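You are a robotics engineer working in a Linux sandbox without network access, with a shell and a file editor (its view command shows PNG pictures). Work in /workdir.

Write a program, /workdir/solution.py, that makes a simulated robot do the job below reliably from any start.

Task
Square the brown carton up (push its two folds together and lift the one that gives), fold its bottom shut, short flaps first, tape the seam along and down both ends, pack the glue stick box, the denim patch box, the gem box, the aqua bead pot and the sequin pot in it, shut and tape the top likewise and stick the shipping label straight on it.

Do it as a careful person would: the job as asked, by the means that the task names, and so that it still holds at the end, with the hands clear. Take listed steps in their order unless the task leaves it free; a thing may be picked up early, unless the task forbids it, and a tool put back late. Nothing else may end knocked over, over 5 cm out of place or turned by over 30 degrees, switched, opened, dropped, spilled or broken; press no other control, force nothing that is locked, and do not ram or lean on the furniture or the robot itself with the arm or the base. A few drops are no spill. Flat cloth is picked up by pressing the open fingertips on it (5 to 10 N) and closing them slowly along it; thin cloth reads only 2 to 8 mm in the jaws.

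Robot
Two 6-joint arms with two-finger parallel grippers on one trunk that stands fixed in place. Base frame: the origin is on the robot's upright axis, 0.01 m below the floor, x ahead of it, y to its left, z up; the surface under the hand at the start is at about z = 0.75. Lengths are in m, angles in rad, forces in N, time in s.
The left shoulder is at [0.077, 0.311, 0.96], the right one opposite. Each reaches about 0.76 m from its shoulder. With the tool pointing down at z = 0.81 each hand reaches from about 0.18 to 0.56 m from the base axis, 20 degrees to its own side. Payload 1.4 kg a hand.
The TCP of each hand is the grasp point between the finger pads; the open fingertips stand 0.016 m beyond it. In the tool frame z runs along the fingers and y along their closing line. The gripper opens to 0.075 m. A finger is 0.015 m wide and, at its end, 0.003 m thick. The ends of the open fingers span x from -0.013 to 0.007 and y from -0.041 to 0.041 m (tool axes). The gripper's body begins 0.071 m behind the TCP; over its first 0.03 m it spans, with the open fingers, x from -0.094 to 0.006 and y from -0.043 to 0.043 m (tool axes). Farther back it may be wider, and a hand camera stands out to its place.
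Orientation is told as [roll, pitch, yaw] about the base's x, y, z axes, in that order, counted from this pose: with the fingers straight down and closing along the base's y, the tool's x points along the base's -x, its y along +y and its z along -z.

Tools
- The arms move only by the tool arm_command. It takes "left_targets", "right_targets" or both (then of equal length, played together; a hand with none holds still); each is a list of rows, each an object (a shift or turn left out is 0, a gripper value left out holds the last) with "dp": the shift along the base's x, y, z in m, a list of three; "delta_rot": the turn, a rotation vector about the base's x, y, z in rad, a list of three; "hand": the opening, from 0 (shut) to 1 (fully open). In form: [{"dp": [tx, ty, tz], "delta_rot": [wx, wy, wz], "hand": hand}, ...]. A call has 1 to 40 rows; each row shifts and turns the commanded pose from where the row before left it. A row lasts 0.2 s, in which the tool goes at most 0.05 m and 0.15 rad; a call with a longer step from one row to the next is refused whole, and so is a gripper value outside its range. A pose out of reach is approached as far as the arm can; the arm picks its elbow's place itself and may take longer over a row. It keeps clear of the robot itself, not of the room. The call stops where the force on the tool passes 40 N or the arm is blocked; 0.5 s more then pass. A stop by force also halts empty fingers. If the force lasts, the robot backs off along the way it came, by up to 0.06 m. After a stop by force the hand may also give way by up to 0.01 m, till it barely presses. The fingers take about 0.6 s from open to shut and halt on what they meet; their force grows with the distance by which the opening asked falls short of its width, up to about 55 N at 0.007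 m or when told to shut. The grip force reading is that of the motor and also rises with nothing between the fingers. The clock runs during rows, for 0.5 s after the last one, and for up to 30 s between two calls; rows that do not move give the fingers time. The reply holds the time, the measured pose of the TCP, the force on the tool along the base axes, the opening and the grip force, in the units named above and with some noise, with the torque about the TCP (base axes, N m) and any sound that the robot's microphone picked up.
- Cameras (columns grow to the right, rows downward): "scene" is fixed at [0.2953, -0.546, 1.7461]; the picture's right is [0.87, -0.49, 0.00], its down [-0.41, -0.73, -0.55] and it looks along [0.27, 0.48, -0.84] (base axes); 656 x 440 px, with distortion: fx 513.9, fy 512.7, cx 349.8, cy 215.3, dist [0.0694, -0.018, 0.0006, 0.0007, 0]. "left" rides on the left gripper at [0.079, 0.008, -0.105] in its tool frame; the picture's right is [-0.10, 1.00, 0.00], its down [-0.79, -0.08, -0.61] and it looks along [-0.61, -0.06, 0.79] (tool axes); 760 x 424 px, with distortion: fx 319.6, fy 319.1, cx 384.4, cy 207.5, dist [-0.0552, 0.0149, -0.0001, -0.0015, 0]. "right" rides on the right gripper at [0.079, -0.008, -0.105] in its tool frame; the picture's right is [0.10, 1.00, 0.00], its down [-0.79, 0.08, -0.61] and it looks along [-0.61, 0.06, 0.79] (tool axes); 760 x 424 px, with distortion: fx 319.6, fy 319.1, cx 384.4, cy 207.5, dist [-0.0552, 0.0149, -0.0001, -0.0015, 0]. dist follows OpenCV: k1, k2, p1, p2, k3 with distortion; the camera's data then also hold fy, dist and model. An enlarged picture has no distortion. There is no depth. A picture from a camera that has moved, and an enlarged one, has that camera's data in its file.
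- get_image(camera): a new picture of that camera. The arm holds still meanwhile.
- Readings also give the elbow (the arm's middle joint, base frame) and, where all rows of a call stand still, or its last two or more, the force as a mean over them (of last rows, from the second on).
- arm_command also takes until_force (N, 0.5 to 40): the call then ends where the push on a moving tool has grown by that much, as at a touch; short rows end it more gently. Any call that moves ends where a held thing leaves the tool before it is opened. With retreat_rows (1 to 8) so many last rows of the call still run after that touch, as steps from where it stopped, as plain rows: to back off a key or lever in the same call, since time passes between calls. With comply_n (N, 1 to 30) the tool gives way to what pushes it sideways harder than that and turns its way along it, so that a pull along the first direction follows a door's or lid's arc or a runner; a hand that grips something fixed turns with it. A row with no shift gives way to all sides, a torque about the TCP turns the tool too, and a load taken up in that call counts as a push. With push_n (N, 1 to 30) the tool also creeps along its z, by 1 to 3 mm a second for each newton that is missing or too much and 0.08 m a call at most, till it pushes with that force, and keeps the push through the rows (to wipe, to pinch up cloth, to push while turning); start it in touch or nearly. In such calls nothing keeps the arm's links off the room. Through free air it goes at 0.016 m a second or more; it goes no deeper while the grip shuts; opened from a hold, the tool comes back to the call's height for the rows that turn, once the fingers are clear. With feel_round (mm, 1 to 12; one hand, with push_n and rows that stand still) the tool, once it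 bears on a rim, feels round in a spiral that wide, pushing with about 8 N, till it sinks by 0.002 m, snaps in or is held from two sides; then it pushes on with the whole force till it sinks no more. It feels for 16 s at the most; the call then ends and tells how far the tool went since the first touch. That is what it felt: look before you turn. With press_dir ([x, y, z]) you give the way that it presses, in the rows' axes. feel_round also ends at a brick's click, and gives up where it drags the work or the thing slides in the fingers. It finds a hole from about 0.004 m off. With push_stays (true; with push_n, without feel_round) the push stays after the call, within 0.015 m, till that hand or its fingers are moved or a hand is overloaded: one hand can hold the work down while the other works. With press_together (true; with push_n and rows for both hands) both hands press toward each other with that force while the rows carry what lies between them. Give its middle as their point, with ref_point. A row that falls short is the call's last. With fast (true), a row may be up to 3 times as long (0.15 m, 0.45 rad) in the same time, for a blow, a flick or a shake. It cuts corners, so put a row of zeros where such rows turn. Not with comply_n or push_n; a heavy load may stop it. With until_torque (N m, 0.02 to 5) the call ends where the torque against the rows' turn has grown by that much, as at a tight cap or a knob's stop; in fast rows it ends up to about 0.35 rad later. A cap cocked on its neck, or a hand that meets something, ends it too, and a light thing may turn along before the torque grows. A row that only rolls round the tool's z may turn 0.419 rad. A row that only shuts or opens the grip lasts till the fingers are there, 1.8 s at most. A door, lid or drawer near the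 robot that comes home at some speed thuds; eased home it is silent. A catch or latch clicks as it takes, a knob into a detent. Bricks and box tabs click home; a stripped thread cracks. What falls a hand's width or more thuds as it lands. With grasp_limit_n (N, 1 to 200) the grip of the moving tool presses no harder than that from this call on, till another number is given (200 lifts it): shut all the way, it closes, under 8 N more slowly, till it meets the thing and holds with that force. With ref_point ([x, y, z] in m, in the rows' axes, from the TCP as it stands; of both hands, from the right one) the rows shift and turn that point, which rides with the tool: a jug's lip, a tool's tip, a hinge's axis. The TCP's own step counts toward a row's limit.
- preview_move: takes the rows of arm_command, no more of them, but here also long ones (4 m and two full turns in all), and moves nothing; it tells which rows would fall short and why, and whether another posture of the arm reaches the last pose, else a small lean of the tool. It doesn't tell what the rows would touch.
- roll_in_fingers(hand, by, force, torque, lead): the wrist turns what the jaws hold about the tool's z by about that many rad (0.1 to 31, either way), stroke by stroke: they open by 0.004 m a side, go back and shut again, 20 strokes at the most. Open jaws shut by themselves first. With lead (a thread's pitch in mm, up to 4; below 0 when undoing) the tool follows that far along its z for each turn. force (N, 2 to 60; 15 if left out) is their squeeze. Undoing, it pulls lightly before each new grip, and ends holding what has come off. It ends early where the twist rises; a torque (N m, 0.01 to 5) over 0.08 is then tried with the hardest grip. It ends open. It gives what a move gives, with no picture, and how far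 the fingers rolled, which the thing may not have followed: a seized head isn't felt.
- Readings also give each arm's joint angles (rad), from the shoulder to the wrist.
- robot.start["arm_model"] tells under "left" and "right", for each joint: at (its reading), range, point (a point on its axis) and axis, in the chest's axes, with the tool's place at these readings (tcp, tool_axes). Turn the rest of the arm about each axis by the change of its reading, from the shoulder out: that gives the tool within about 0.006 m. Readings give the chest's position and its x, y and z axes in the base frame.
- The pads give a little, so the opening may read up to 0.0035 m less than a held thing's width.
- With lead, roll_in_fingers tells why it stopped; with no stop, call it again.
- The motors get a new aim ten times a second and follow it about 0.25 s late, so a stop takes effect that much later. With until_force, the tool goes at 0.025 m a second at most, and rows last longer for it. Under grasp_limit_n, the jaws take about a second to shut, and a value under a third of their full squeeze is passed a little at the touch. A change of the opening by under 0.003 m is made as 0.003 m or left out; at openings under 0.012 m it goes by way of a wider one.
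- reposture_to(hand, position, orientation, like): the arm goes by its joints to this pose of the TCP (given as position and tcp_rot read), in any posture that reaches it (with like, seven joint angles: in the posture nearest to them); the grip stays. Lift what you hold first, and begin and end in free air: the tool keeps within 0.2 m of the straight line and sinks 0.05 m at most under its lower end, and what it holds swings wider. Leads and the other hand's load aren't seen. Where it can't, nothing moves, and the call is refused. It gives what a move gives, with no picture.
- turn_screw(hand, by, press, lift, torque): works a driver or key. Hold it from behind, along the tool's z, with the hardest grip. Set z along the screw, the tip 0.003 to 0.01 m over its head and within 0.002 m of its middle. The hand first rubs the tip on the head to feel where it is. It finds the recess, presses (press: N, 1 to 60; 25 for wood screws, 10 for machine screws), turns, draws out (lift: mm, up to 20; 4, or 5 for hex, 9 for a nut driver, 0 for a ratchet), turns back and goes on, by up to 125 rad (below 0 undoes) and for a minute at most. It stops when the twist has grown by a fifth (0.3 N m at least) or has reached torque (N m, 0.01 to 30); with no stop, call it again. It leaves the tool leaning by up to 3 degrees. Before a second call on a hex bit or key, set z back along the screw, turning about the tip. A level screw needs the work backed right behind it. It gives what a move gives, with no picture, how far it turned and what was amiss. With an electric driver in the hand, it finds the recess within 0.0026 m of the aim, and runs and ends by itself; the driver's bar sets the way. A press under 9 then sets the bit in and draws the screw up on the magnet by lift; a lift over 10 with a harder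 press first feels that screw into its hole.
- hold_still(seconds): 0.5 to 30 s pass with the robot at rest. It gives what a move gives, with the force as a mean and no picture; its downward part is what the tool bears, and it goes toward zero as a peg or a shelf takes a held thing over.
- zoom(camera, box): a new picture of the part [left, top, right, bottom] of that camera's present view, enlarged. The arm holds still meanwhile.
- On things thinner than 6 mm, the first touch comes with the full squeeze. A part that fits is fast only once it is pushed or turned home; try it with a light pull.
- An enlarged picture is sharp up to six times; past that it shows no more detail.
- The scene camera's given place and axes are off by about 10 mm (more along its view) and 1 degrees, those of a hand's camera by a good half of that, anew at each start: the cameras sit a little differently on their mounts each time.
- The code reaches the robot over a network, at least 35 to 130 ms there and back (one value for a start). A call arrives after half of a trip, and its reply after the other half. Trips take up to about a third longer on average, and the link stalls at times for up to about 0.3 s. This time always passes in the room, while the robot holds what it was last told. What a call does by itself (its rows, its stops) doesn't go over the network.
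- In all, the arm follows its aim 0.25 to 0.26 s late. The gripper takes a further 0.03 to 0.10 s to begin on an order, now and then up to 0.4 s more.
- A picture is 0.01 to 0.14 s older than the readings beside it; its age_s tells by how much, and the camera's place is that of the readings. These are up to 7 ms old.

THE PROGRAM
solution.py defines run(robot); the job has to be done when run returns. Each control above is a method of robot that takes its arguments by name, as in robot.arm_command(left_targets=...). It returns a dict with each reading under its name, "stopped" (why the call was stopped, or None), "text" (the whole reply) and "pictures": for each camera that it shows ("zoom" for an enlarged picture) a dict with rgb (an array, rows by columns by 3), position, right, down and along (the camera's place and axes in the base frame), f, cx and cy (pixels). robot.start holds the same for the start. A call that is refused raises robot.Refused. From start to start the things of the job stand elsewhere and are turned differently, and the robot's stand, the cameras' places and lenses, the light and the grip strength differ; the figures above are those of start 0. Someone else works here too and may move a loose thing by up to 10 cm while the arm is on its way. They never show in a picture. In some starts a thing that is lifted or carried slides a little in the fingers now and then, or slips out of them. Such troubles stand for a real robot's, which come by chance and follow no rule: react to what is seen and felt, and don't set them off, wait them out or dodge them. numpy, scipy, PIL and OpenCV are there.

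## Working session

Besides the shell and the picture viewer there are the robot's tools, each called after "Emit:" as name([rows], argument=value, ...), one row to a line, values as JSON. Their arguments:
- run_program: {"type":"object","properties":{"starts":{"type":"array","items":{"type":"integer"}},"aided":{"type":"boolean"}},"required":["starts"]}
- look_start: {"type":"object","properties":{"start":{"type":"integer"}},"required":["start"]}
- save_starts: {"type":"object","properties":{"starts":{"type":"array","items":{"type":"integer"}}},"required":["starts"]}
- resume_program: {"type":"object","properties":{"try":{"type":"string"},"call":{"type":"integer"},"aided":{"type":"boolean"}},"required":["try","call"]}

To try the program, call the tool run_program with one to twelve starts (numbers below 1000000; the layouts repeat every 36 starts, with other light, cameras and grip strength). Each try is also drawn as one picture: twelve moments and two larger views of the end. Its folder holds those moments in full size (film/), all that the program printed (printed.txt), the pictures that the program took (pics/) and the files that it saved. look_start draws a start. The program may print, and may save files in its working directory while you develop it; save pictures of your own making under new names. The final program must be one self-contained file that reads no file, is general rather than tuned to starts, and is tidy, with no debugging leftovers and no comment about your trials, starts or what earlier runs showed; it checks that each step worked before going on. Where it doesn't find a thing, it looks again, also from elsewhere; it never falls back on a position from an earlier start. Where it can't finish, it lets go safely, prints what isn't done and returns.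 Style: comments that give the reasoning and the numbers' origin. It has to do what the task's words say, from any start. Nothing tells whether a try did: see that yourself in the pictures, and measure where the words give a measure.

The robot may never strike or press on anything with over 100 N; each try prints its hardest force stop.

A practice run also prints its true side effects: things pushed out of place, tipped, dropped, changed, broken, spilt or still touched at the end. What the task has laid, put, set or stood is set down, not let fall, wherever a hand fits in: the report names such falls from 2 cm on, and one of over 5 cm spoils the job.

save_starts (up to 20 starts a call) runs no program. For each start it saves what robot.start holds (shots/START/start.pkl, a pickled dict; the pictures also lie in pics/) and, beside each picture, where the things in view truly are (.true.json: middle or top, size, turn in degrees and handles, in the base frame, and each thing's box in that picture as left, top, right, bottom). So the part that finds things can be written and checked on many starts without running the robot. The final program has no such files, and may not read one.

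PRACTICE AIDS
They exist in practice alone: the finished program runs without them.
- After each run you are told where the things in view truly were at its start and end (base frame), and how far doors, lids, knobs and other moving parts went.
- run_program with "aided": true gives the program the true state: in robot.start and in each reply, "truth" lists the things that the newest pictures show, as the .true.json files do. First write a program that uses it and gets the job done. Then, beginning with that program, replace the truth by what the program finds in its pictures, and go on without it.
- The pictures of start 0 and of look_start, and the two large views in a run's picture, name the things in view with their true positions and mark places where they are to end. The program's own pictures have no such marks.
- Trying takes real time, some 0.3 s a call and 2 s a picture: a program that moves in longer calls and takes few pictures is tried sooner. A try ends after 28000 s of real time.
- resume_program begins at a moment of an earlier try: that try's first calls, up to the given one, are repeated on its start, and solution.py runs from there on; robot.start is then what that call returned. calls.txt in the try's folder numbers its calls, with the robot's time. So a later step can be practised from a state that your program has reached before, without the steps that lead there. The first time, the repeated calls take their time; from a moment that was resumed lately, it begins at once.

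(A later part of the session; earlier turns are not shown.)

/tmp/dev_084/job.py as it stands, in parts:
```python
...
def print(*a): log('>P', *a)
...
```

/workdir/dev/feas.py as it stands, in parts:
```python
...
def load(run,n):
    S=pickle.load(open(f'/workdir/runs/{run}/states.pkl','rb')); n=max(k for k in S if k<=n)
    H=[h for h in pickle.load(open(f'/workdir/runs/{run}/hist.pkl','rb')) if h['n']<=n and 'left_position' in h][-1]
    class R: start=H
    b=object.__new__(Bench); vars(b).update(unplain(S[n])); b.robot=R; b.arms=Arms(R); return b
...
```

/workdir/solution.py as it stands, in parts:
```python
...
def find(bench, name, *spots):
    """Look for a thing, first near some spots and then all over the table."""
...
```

View /workdir/dev/farend_090.png

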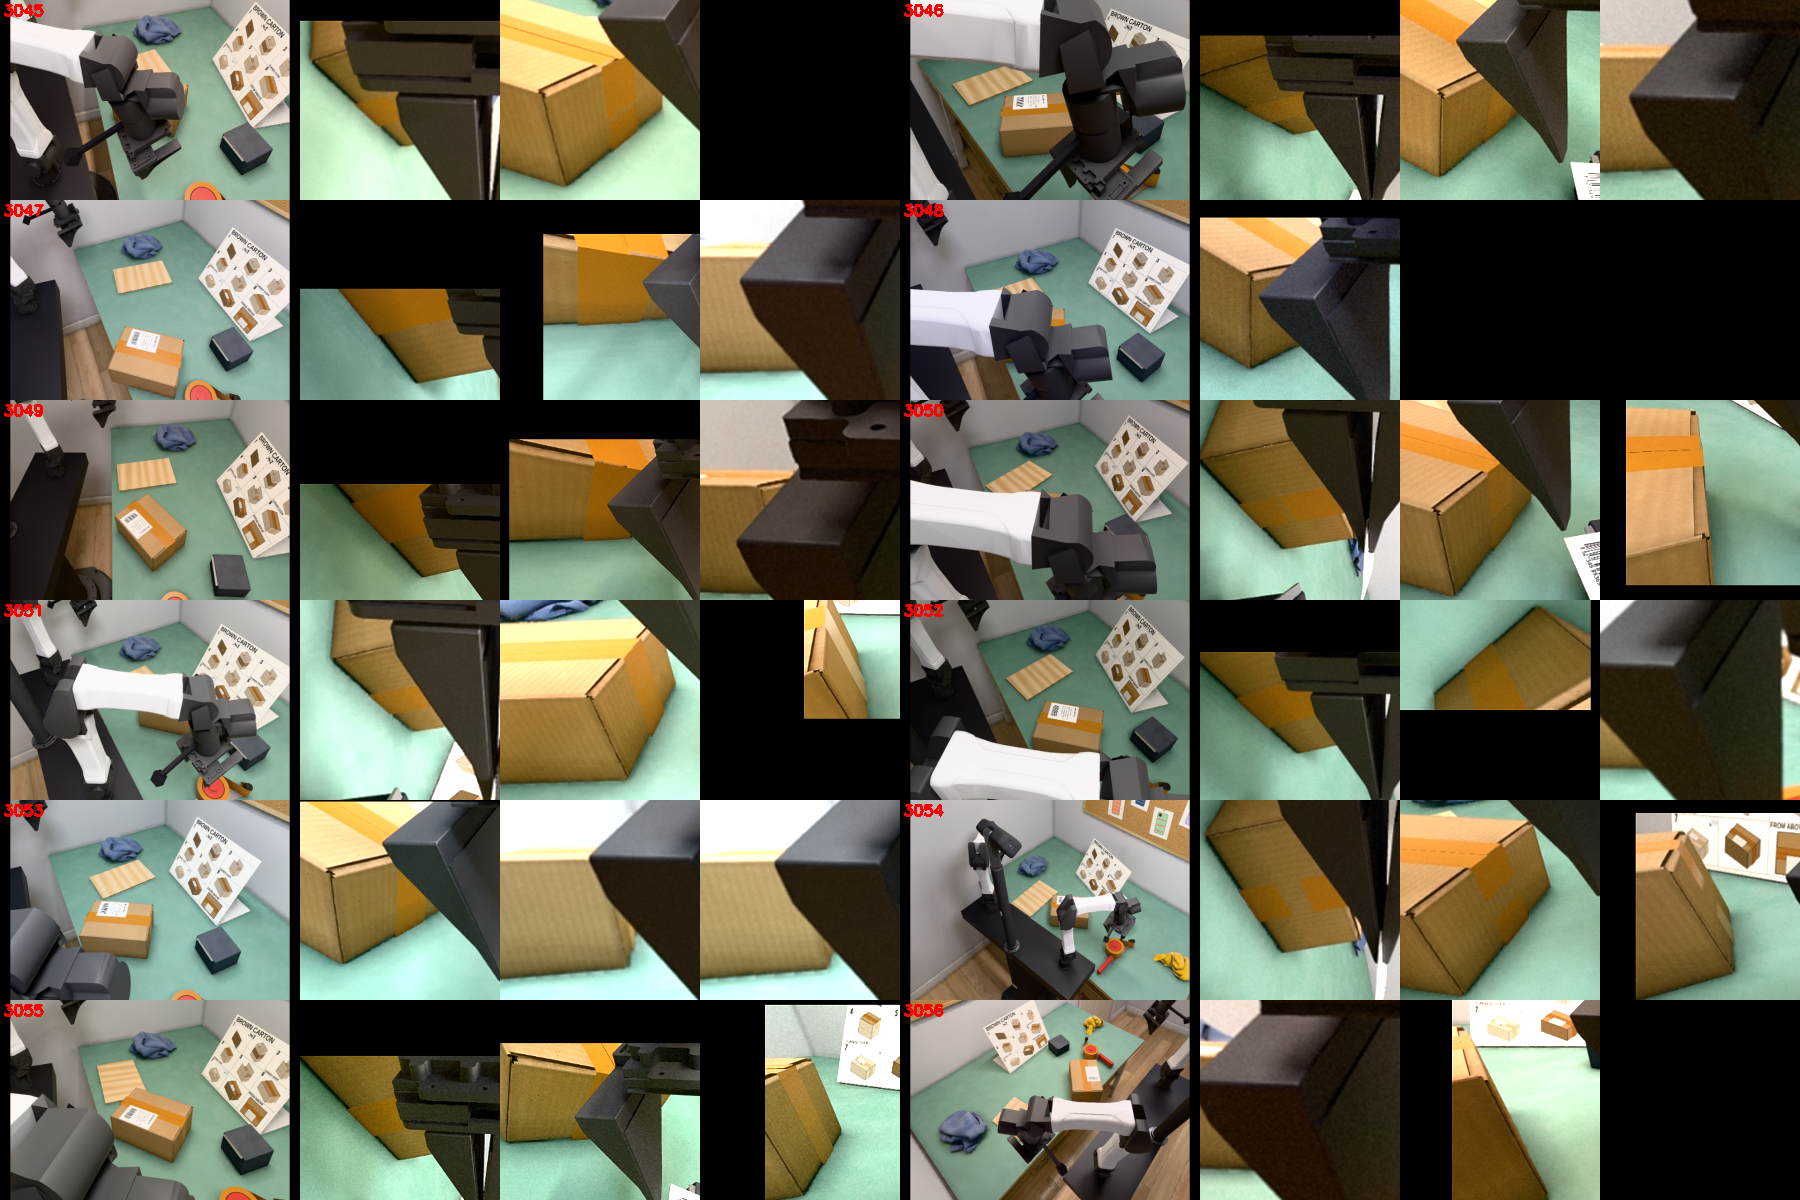

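View /workdir/runs/090_start3056/film.png

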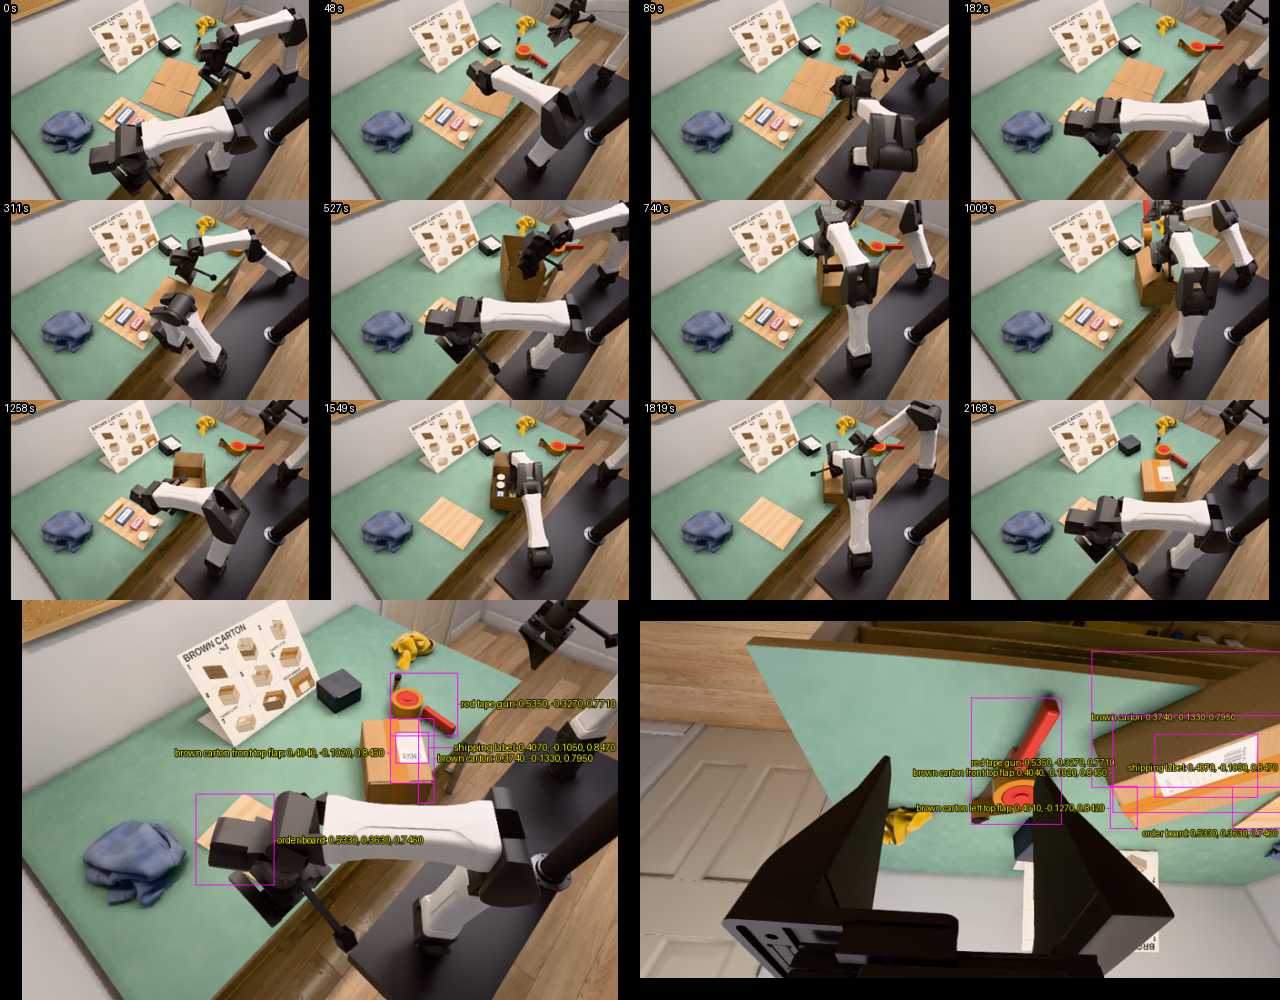

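View /workdir/runs/090_start3048/film.png

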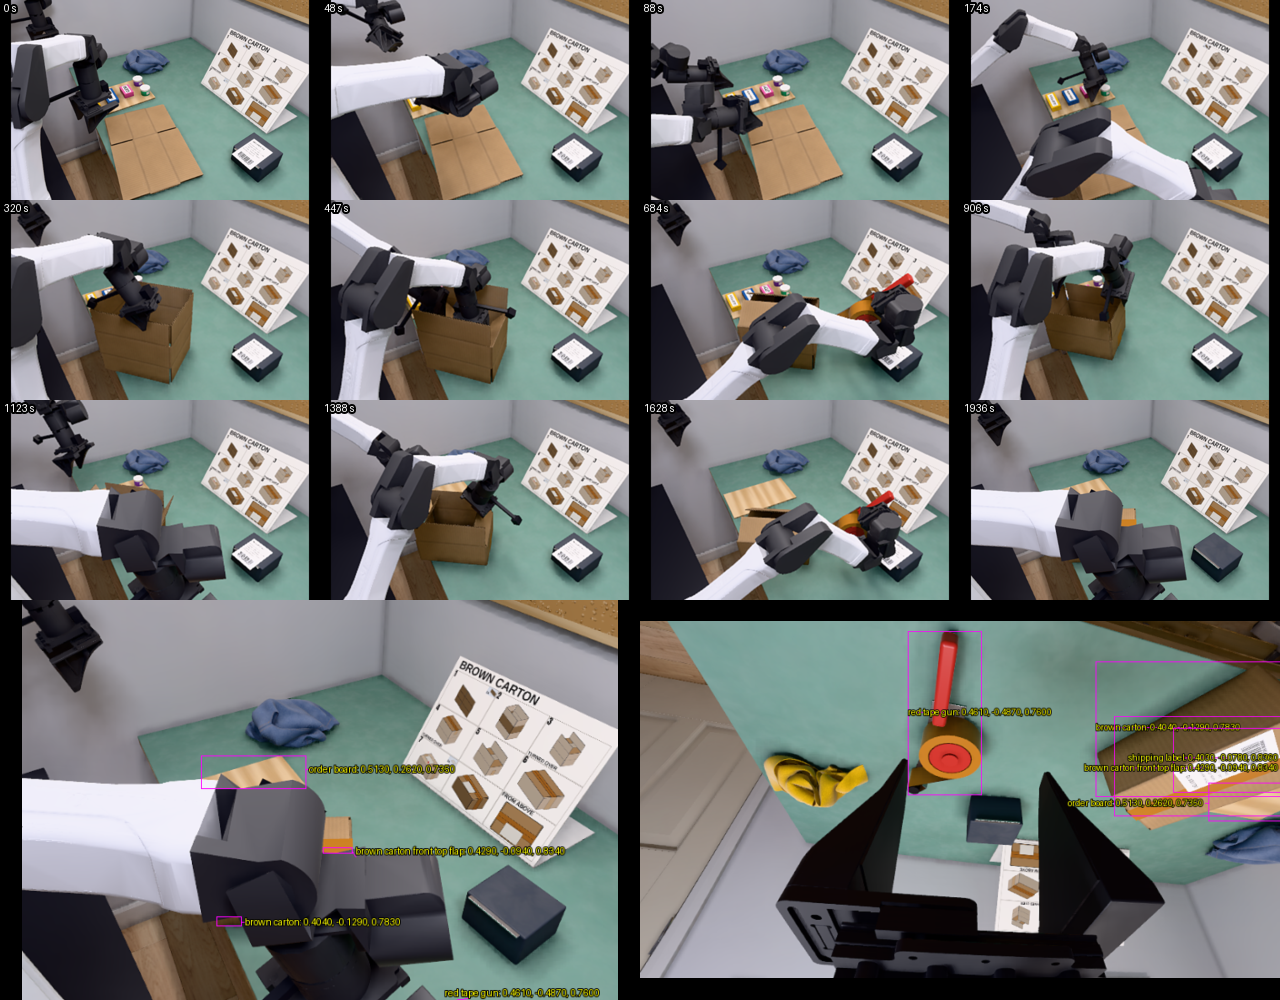

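View /workdir/runs/090_start3051/film.png

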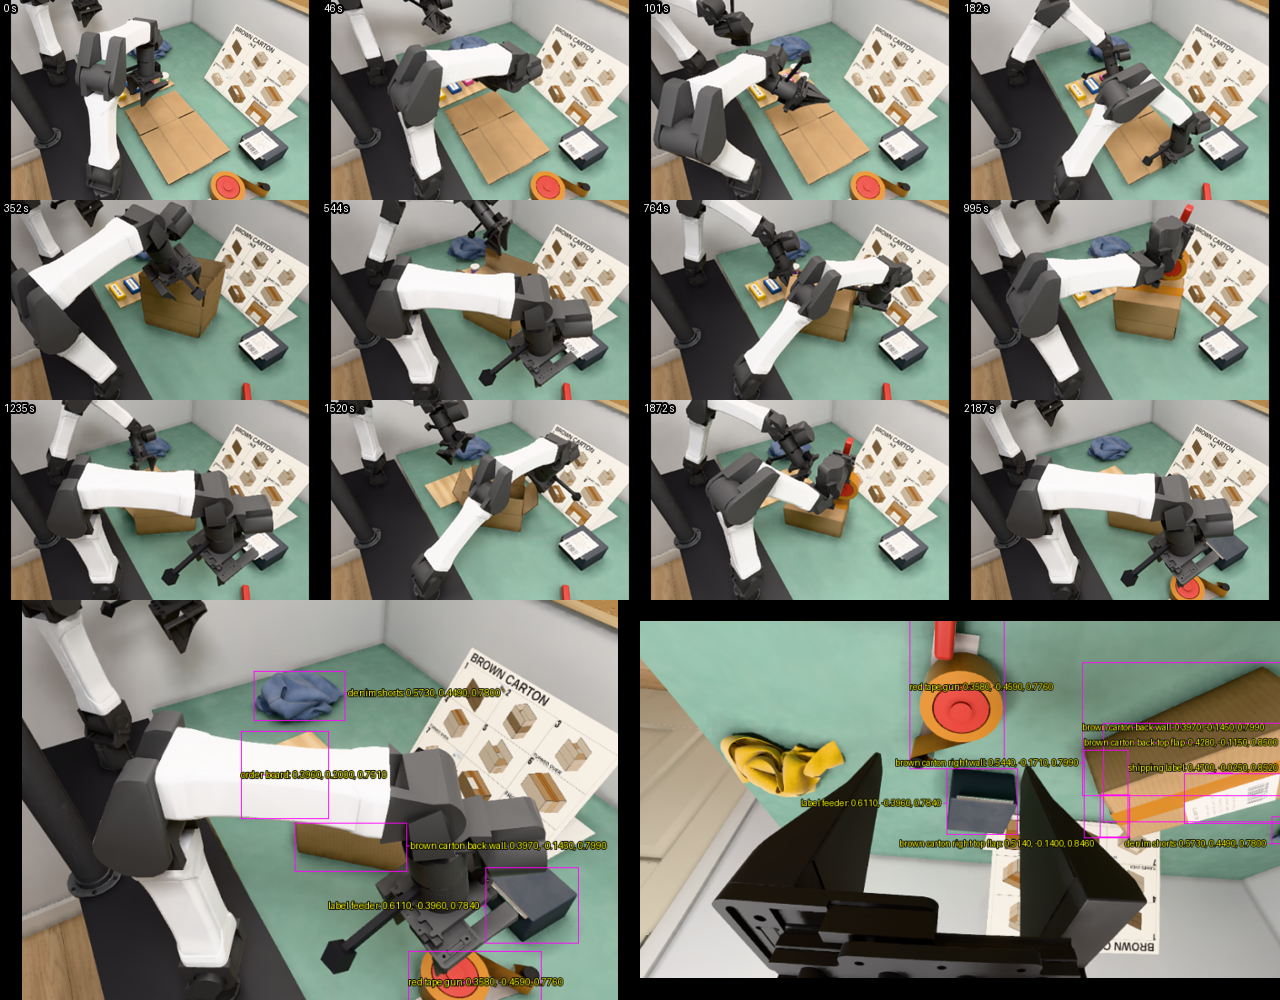

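Emit:
save_starts(starts=[3051])

```text
shots/3051: start.pkl, pics/000_scene.true.json, pics/000_right.true.json, pics/000_left.true.json
```

```bash
cd /workdir && python3 - <<'E'
import json,glob
for f in sorted(glob.glob('shots/3051/pics/*.true.json')):
    j=json.load(open(f))
    L=j if isinstance(j,list) else j.get('things',j)
    for t in (L if isinstance(L,list) else [dict(name=k,v=v) for k,v in L.items()]):
        if 'tape gun' in json.dumps(t)[:60]: print(f, json.dumps(t)[:260])
E
python3 - <<'E'
import cv2,glob,os,numpy as np
out=[]
for s in (3048,3056):
    f=sorted(glob.glob(f'/workdir/runs/090_start{s}/pics/*.png'),key=lambda p:int(os.path.basename(p).split('_')[0]))
    f=[p for p in f if 'right' in p][-12:]
    for p in f:
        c=cv2.resize(cv2.imread(p)[::-1,::-1],(420,234),interpolation=cv2.INTER_AREA).copy()
        cv2.putText(c,f'{s} {os.path.basename(p)}',(3,15),0,.5,(0,0,255),2); out.append(c)
cv2.imwrite('/workdir/dev/late_090.png',np.vstack([np.hstack(out[k:k+4]) for k in range(0,len(out),4)]))
E
grep -n "def pack\b\|def pack(\|def pack_\|def check_pack\|def look_inside\|def count" solution.py
```

```text
2429:def pack_item(bench, name):
2581:def pack(bench):
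```

View /workdir/dev/late_090.png

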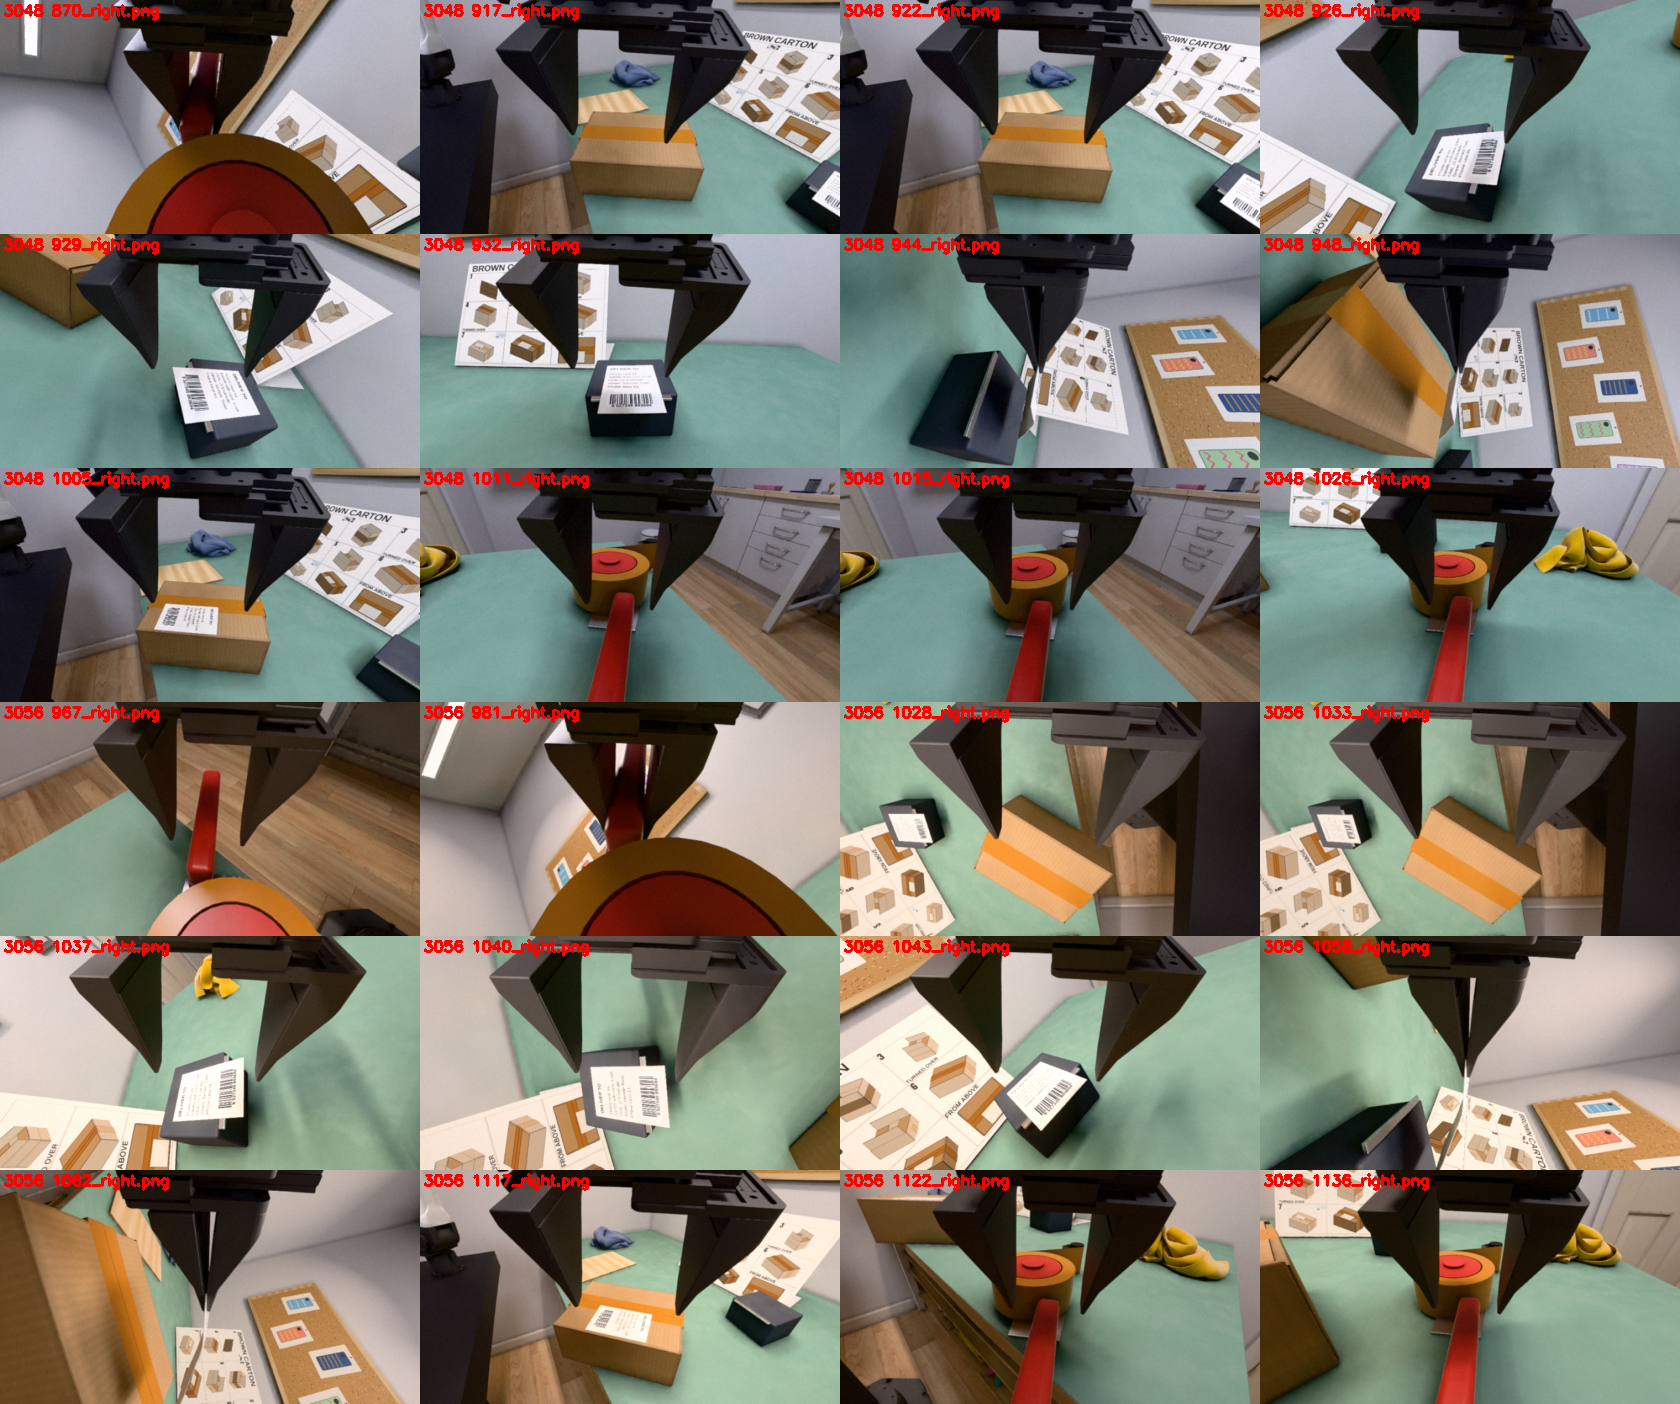

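```bash
cd /workdir && python3 - <<'E'
import json,glob,re
for f in sorted(glob.glob('shots/3051/pics/*.true.json')):
    s=json.dumps(json.load(open(f)))
    i=s.find('tape gun'); print(f, len(s), s[max(0,i-20):i+260] if i>=0 else 'not listed: '+str(re.findall(r'"name": "([^"]+)"',s))[:400])
E
for s in 27 63 1035 2043 2079 2115 2151 3015; do [ -d shots/$s ] && grep -l "tape gun" shots/$s/pics/*.true.json; done
sed -n 2581,2640p solution.py
python3 - <<'E'
import cv2,numpy as np
D='/workdir/runs/090_start3056/pics/'
def crop(n,x0,y0,x1,y1,g=1.7):
    im=cv2.imread(D+f'{n}_right.png')[::-1,::-1][y0:y1,x0:x1]
    k=480/im.shape[0]; im=cv2.resize(im,None,fx=k,fy=k,interpolation=cv2.INTER_CUBIC)[:480]
    im=cv2.convertScaleAbs(im,alpha=g); cv2.putText(im,str(n),(3,18),0,.6,(0,0,255),2); return im
cv2.imwrite('/workdir/dev/far_3056.png',np.hstack([crop(1058,0,0,300,140),crop(1136,0,70,170,370,1.4),crop(1040,620,250,760,424)]))
E
```

```text
shots/3051/pics/000_left.true.json 3158 not listed: ['brown carton', 'glue stick box', 'brown carton inside', 'denim patch box', 'gem box', 'aqua bead pot', 'sequin pot', 'shipping label', 'brown carton front bottom flap', 'brown carton left bottom flap', 'brown carton back bottom flap', 'brown carton left wall', 'brown carton right bottom flap', 'brown carton back wall', 'brown carton right wall', 'brown carton left top flap']
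shots/3051/pics/000_right.true.json 3188 not listed: ['brown carton', 'glue stick box', 'brown carton inside', 'denim patch box', 'gem box', 'aqua bead pot', 'sequin pot', 'shipping label', 'brown carton front bottom flap', 'brown carton left bottom flap', 'brown carton back bottom flap', 'brown carton left wall', 'brown carton right bottom flap', 'brown carton back wall', 'brown carton right wall', 'brown carton left top flap']
shots/3051/pics/000_scene.true.json 3222 not listed: ['brown carton', 'glue stick box', 'brown carton inside', 'denim patch box', 'gem box', 'aqua bead pot', 'sequin pot', 'shipping label', 'brown carton front bottom flap', 'brown carton left bottom flap', 'brown carton back bottom flap', 'brown carton left wall', 'brown carton right bottom flap', 'brown carton back wall', 'brown carton right wall', 'brown carton left top flap']
def pack(bench):
    if not bench.packed:
        bring_carton(bench, TOP, rate_packing, packing_wish)
    if bench.carton.flaps[TOP, SHORT_WALLS].max() > -12 * DEG:
        # The hand with its camera is nearly as long as the carton, so the short flaps have to make way.
        bend_flaps(bench, [bench.carton.left_to_right(SHORT_WALLS)], OUTWARD)
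    while bench.fallen_in:
        take_out(bench, bench.fallen_in.pop())
    while waiting := [name for name in bench.places if name in ITEM_OF]:
        pack_item(bench, min(waiting, key=lambda name: plan_packing(bench, name)[0]))
    take_stock(bench)
    require(bench.packed == set(ITEMS), "not all things are in the carton")


# ----------------------------------------------------------------------------
# The label
# ----------------------------------------------------------------------------
LABEL_OPENING, LABEL_GRIP, LABEL_PRESS = 0.025, 25.0, 6.0  # gripped like a flap, and pressed on about as hard as the tape
LABEL_BITE = 0.014  # so far the jaws reach over the 0.024 that stand out from the feeder
LABEL_PITCH = 15 * DEG  # level fingers would bring the wrist onto the table
LABEL_HANG = LABEL_LONG - LABEL_BITE
HANGING_LABEL = Boxes.spanning((-0.04, 0.05, -0.035, 0.035, -0.004, 0.004)).at(Pose((-0.004, 0, -0.028), rot(EY, 36 * DEG)))
# The label droops from the jaws. It lands on its far edge, and the jaws come down round that edge by these angles.
LAYING = vec(45, 32, 20, 10, 4) * DEG


def laying_stroke(goal, tips):
    """The fingertips' poses `tips` on the label, led to where the label lies at `goal`, and then drawn off it.

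    They start well above: an edge that brushed the lid sideways would turn the label in the jaws.
    """
    arc = vec(LABEL_HANG * (1 - 0.99 * np.cos(LAYING)), 0, 0.99 * LABEL_HANG * np.sin(LAYING))
    way = np.vstack([arc[0] + 0.035 * EZ, arc, arc[-1]])
    off = np.eye(len(way))[:, -1:] * (0.008 * EZ - 0.03 * tips.R[..., None, :, 2])
    return goal @ Pose(tips.p[..., None, :] + way + off, (rot(EY, 20 * DEG) @ tips.R)[..., None, :, :]) @ Pose(-TIP)


def label_places(bench):
    """Lengthwise on a long flap, clear of the seam."""
    return bench.carton.lid @ planar(*grid((0, -0.035, 0.035), (-0.044, 0.044), [0], (0, np.pi)))


def plan_taking_label(bench):
    """The best scored plan for taking the label in a grip with which it can also be laid."""
    slant, face = grid(np.arange(-50, 51, 5) * DEG, (-1, 1))
    corner = 0.003 * np.abs(np.sin(slant))  # at a slant, one corner of the tips goes ahead
    tips = Pose(vec(LABEL_BITE - LABEL_LONG / 2 - corner, -0.022 * np.sin(slant), 0), rot(EZ, slant) @ axes(EX, face[:, None] * EY))
    pitched = Pose(tips.p, rot(EY, LABEL_PITCH) @ tips.R)[:, None].shifted([(-0.04, 0, 0.004), ZERO, (-0.015, 0, 0.075)])
    taking, plans = bench.places[FEEDER] @ LABEL_ON_FEEDER @ pitched @ Pose(-TIP), []
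    for goal in label_places(bench):
        laying = laying_stroke(goal, tips)
        strokes = Pose(np.hstack([taking.p, laying.p]), np.hstack([taking.R, laying.R]))
        plans.append(bench.weigh({RIGHT: (strokes, 2 * slant**2)}, {RIGHT: 0.012}, touched=(CARTON, FEEDER), alone=True))
    return min(plans, key=lambda scored: scored[0])


def dabs(goal, places, opening):
    """Ways for the left hand to come down, go over and onto each of the places along the label and rise again, and their costs."""
    tips = goal @ vec(np.pad(np.repeat(places, 2), 1, "edge"), 0, np.r_[0.045, np.tile((0.022, 0), len(places)), 0.045])
    crosswise = ATTITUDES[:, 2, 1] ** 2 + (ATTITUDES[..., 1] @ goal.R[:, 0]) ** 2
```

View /workdir/dev/far_3056.png

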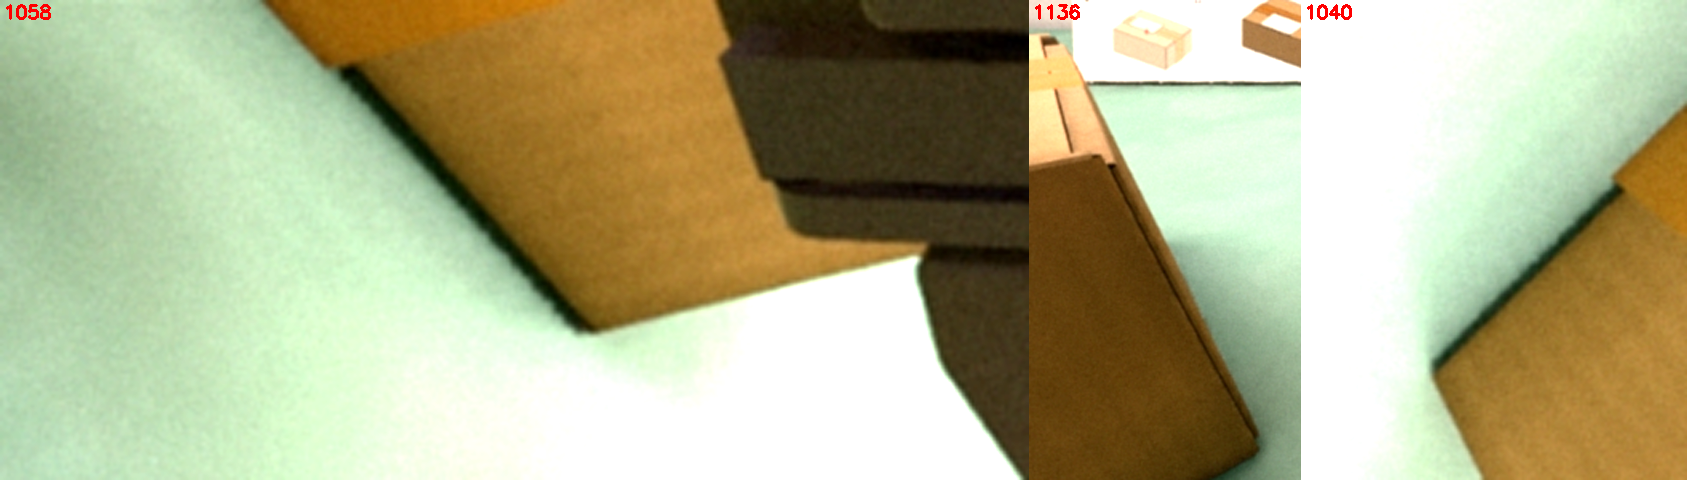

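```bash
cd /workdir && grep -n "def take_stock" -A22 solution.py | cut -c1-170; python3 - <<'E'
import cv2,glob,os,json,numpy as np
D='/workdir/runs/090_start3051/film/'
for n in ('00_0s.png','11_2187s.png'):
    im=cv2.imread(D+n).astype(int); b,g,r=im[...,0],im[...,1],im[...,2]
    m=((r>170)&(g<0.45*r)&(b>0.5*g)).astype(np.uint8); m[:im.shape[0]*3//4]=0
    ys,xs=np.nonzero(m); print(n,im.shape,'red hub cols',xs.min(),xs.max(),'rows',ys.min(),ys.max())
# the last hand picture looking steeply into the open carton: most of the item colours together
out=[]
for s in range(3045,3057):
    f=sorted(glob.glob(f'/workdir/runs/090_start{s}/pics/*.png'),key=lambda p:int(os.path.basename(p).split('_')[0]))
    N=int(os.path.basename(f[-1]).split('_')[0]); got=[]
    for p in f:
        k=int(os.path.basename(p).split('_')[0])
        if not 0.55*N<k<0.85*N or 'scene' in p or 'zoom' in p: continue
        j=json.load(open(p[:-3]+'json')); im=cv2.imread(p); h=cv2.cvtColor(im,cv2.COLOR_BGR2HSV)
        pink=((h[...,0]>150)&(h[...,0]<176)&(h[...,1]>130)&(h[...,2]>45)).astype(np.uint8)
        pink=cv2.morphologyEx(pink,cv2.MORPH_OPEN,np.ones((3,3),np.uint8))
        if pink.sum()>80: 
            ys,xs=np.nonzero(pink); got.append((k,p,int(np.median(xs)),int(np.median(ys)),int(pink.sum()),round(j['along'][2],2)))
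    print(s,[(g[0],g[1].split('_')[-1][0],g[4]) for g in got][-8:])
    json.dump(got,open(f'/tmp/in_{s}.json','w'))
E
```

```text
2477:def take_stock(bench):
2478-    """Look into the carton, and on the table for whatever is neither there nor in a known place."""
2479-    gone = sorted(set(ITEMS) - set(map(ITEM_OF.get, bench.places)), key=lambda item: item not in bench.packed)
2480-    inside = shown_inside(bench, gone)
2481-    bench.fallen_in.update(set(inside) - bench.packed)
2482-    bench.packed.update(inside)
2483-    for item in set(gone) - set(inside):
2484-        spots = np.linspace(*bench.last_ways[item], 3)[:2]
2485-        views = sum((look_about(bench, near, eyes, 0.6) for near in spots for eyes in VIEWPOINTS), [])
2486-        if locate(bench, [item + how for how in WAYS_TO_LIE], views, spots[1], 0.5):
2487-            name, place = bench.places.popitem()
2488-            bench.packed.add(item)
2489-            if (np.abs(carton_floor(bench).inv() @ place.p)[:2] > (LONG / 2, SHORT / 2)).any():
2490-                bench.places[name] = place
2491-                bench.packed.remove(item)
2492-
2493-
2494-def locate_inside(bench, item):
2495-    """The bench with the places of all that is in the carton, and the name for how the fallen item lies."""
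2496-    floor, (coloured, lids) = carton_floor(bench), map_inside(bench)
2497-    spots = {other: vec(*SLOTS[other], 0.03) for other in bench.packed - {item}}
2498-    twins = [other for other in spots if "pot" in other and "pot" in item]
2499-    for twin in twins:  # it has a lid too, and may have been knocked aside
00_0s.png (400, 640, 3) red hub cols 433 478 rows 352 396
11_2187s.png (400, 640, 3) red hub cols 432 477 rows 358 396
3045 [(689, 'r', 117), (692, 'r', 1145), (695, 'r', 1083), (710, 'l', 208), (725, 'l', 153), (750, 'l', 177), (757, 'l', 551), (838, 'l', 150)]
3046 [(612, 'l', 8978), (633, 'l', 535), (661, 'l', 561), (685, 'l', 541), (689, 'r', 1332), (692, 'r', 620), (698, 'l', 1783), (709, 'l', 751)]
3047 [(777, 'r', 334), (783, 'r', 390), (793, 'l', 304), (799, 'r', 473), (810, 'l', 322), (835, 'l', 107), (853, 'l', 116), (870, 'l', 109)]
3048 [(687, 'l', 287), (712, 'l', 367), (717, 'r', 1277), (720, 'r', 925), (725, 'r', 773), (735, 'l', 373), (784, 'l', 411), (870, 'r', 266)]
3049 [(688, 'r', 420), (693, 'l', 929), (704, 'l', 365), (710, 'r', 358), (721, 'l', 388), (746, 'l', 135), (753, 'l', 344), (842, 'l', 82)]
3050 [(606, 'l', 631), (640, 'l', 543), (671, 'l', 563), (675, 'r', 1285), (679, 'r', 325), (684, 'l', 1494), (695, 'l', 671), (744, 'l', 335)]
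3051 [(752, 'l', 799), (764, 'l', 499), (778, 'l', 442), (794, 'l', 481), (818, 'l', 125), (836, 'l', 143), (843, 'l', 570), (956, 'l', 87)]
3052 [(667, 'l', 626), (696, 'l', 451), (700, 'r', 1274), (703, 'r', 366), (708, 'l', 1211), (720, 'l', 608), (745, 'l', 147), (752, 'l', 249)]
3053 [(703, 'l', 407), (755, 'l', 246), (759, 'r', 940), (762, 'r', 380), (777, 'l', 441), (792, 'l', 341), (817, 'l', 111), (833, 'l', 110)]
3054 [(744, 'l', 1498), (749, 'l', 586), (763, 'l', 550), (788, 'l', 163), (806, 'l', 103), (823, 'l', 103), (830, 'l', 728), (930, 'l', 162)]
3055 [(690, 'r', 98), (695, 'l', 599), (702, 'l', 361), (708, 'l', 585), (713, 'l', 324), (727, 'l', 363), (752, 'l', 120), (759, 'l', 250)]
3056 [(783, 'l', 231), (828, 'l', 170), (832, 'r', 1134), (835, 'r', 171), (840, 'l', 666), (852, 'l', 252), (877, 'l', 127), (884, 'l', 373)]
```

```bash
cd /workdir && python3 - <<'E'
import cv2,json,numpy as np
pick={3045:(692,695),3046:(689,698),3047:(777,783),3048:(717,720),3049:(688,693),3050:(675,684),3051:(752,764),3052:(700,708),3053:(759,762),3054:(744,749),3055:(695,708),3056:(832,840)}
out=[]
for s,ks in pick.items():
    got={g[0]:g for g in json.load(open(f'/tmp/in_{s}.json'))}
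    for k in ks:
        _,p,u,w,_,_=got[k]
        im=np.pad(cv2.imread(p),((200,200),(200,200),(0,0)))[w+200-115:w+200+115,u+200-150:u+200+150][::-1,::-1]
        im=(255*(im/255.)**0.65).astype(np.uint8).copy(); cv2.putText(im,f'{s} {k}',(3,15),0,.5,(0,0,255),2); out.append(im)
cv2.imwrite('/workdir/dev/inside_090.png',np.vstack([np.hstack(out[k:k+6]) for k in range(0,len(out),6)]))
E
cmp solution.py runs/090_start3056/solution.py && echo "solution.py is the file that was run"
```

```text
solution.py is the file that was run
```

View /workdir/dev/inside_090.png

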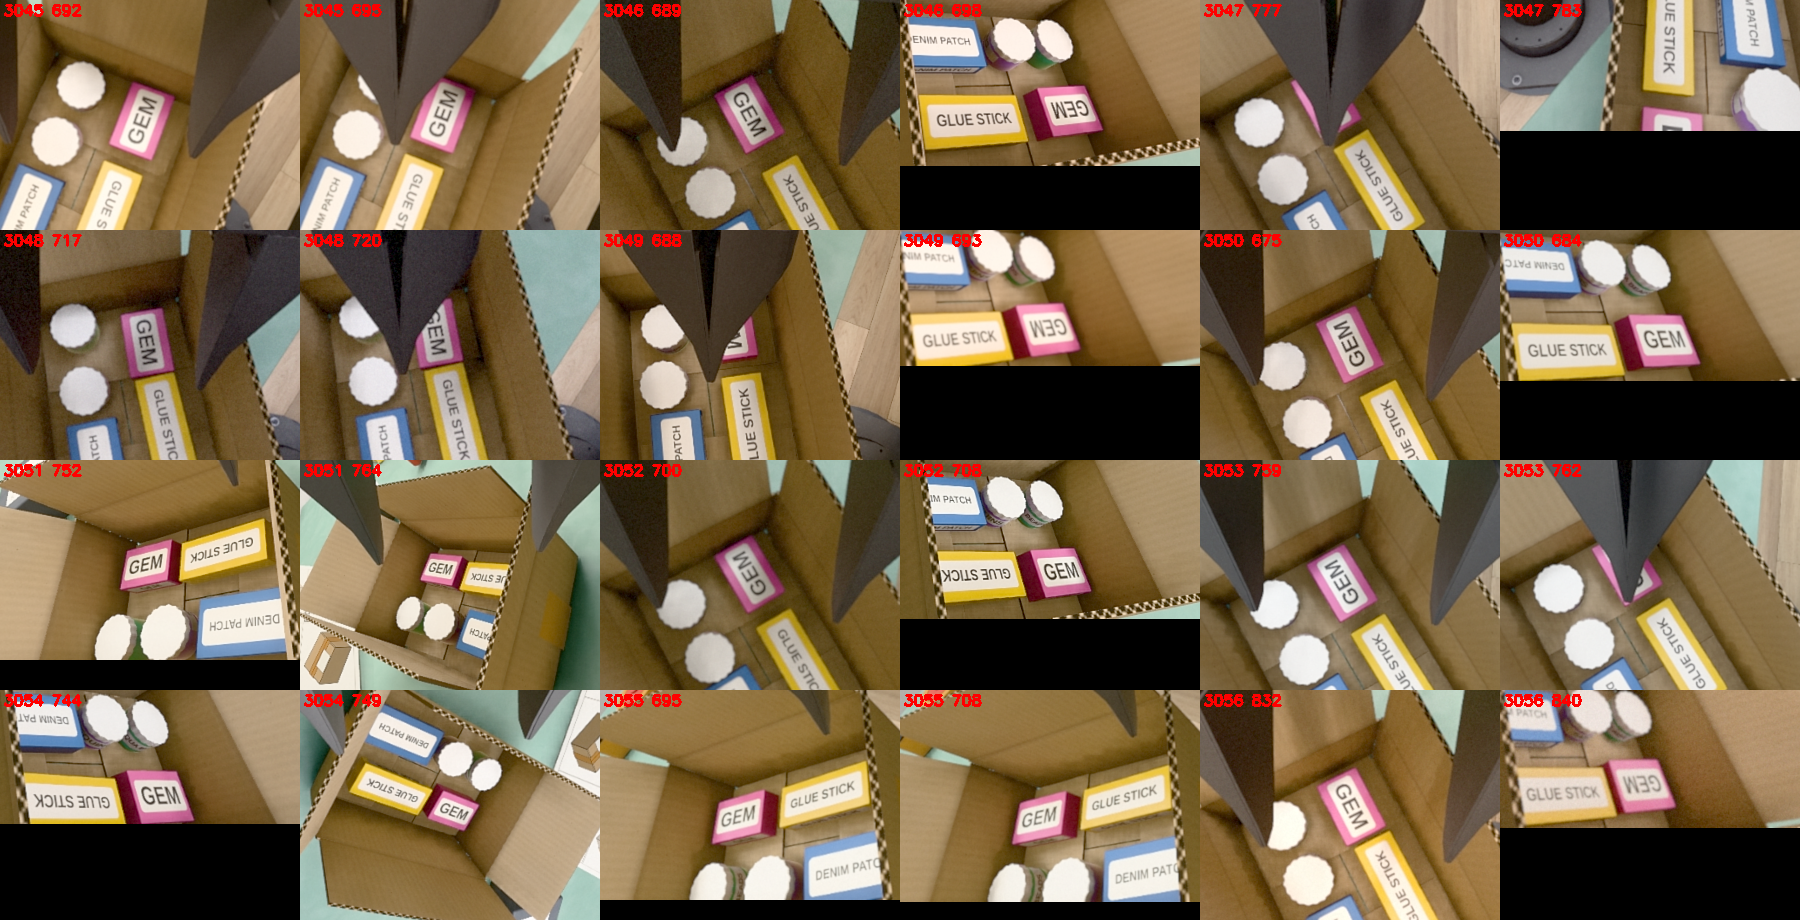

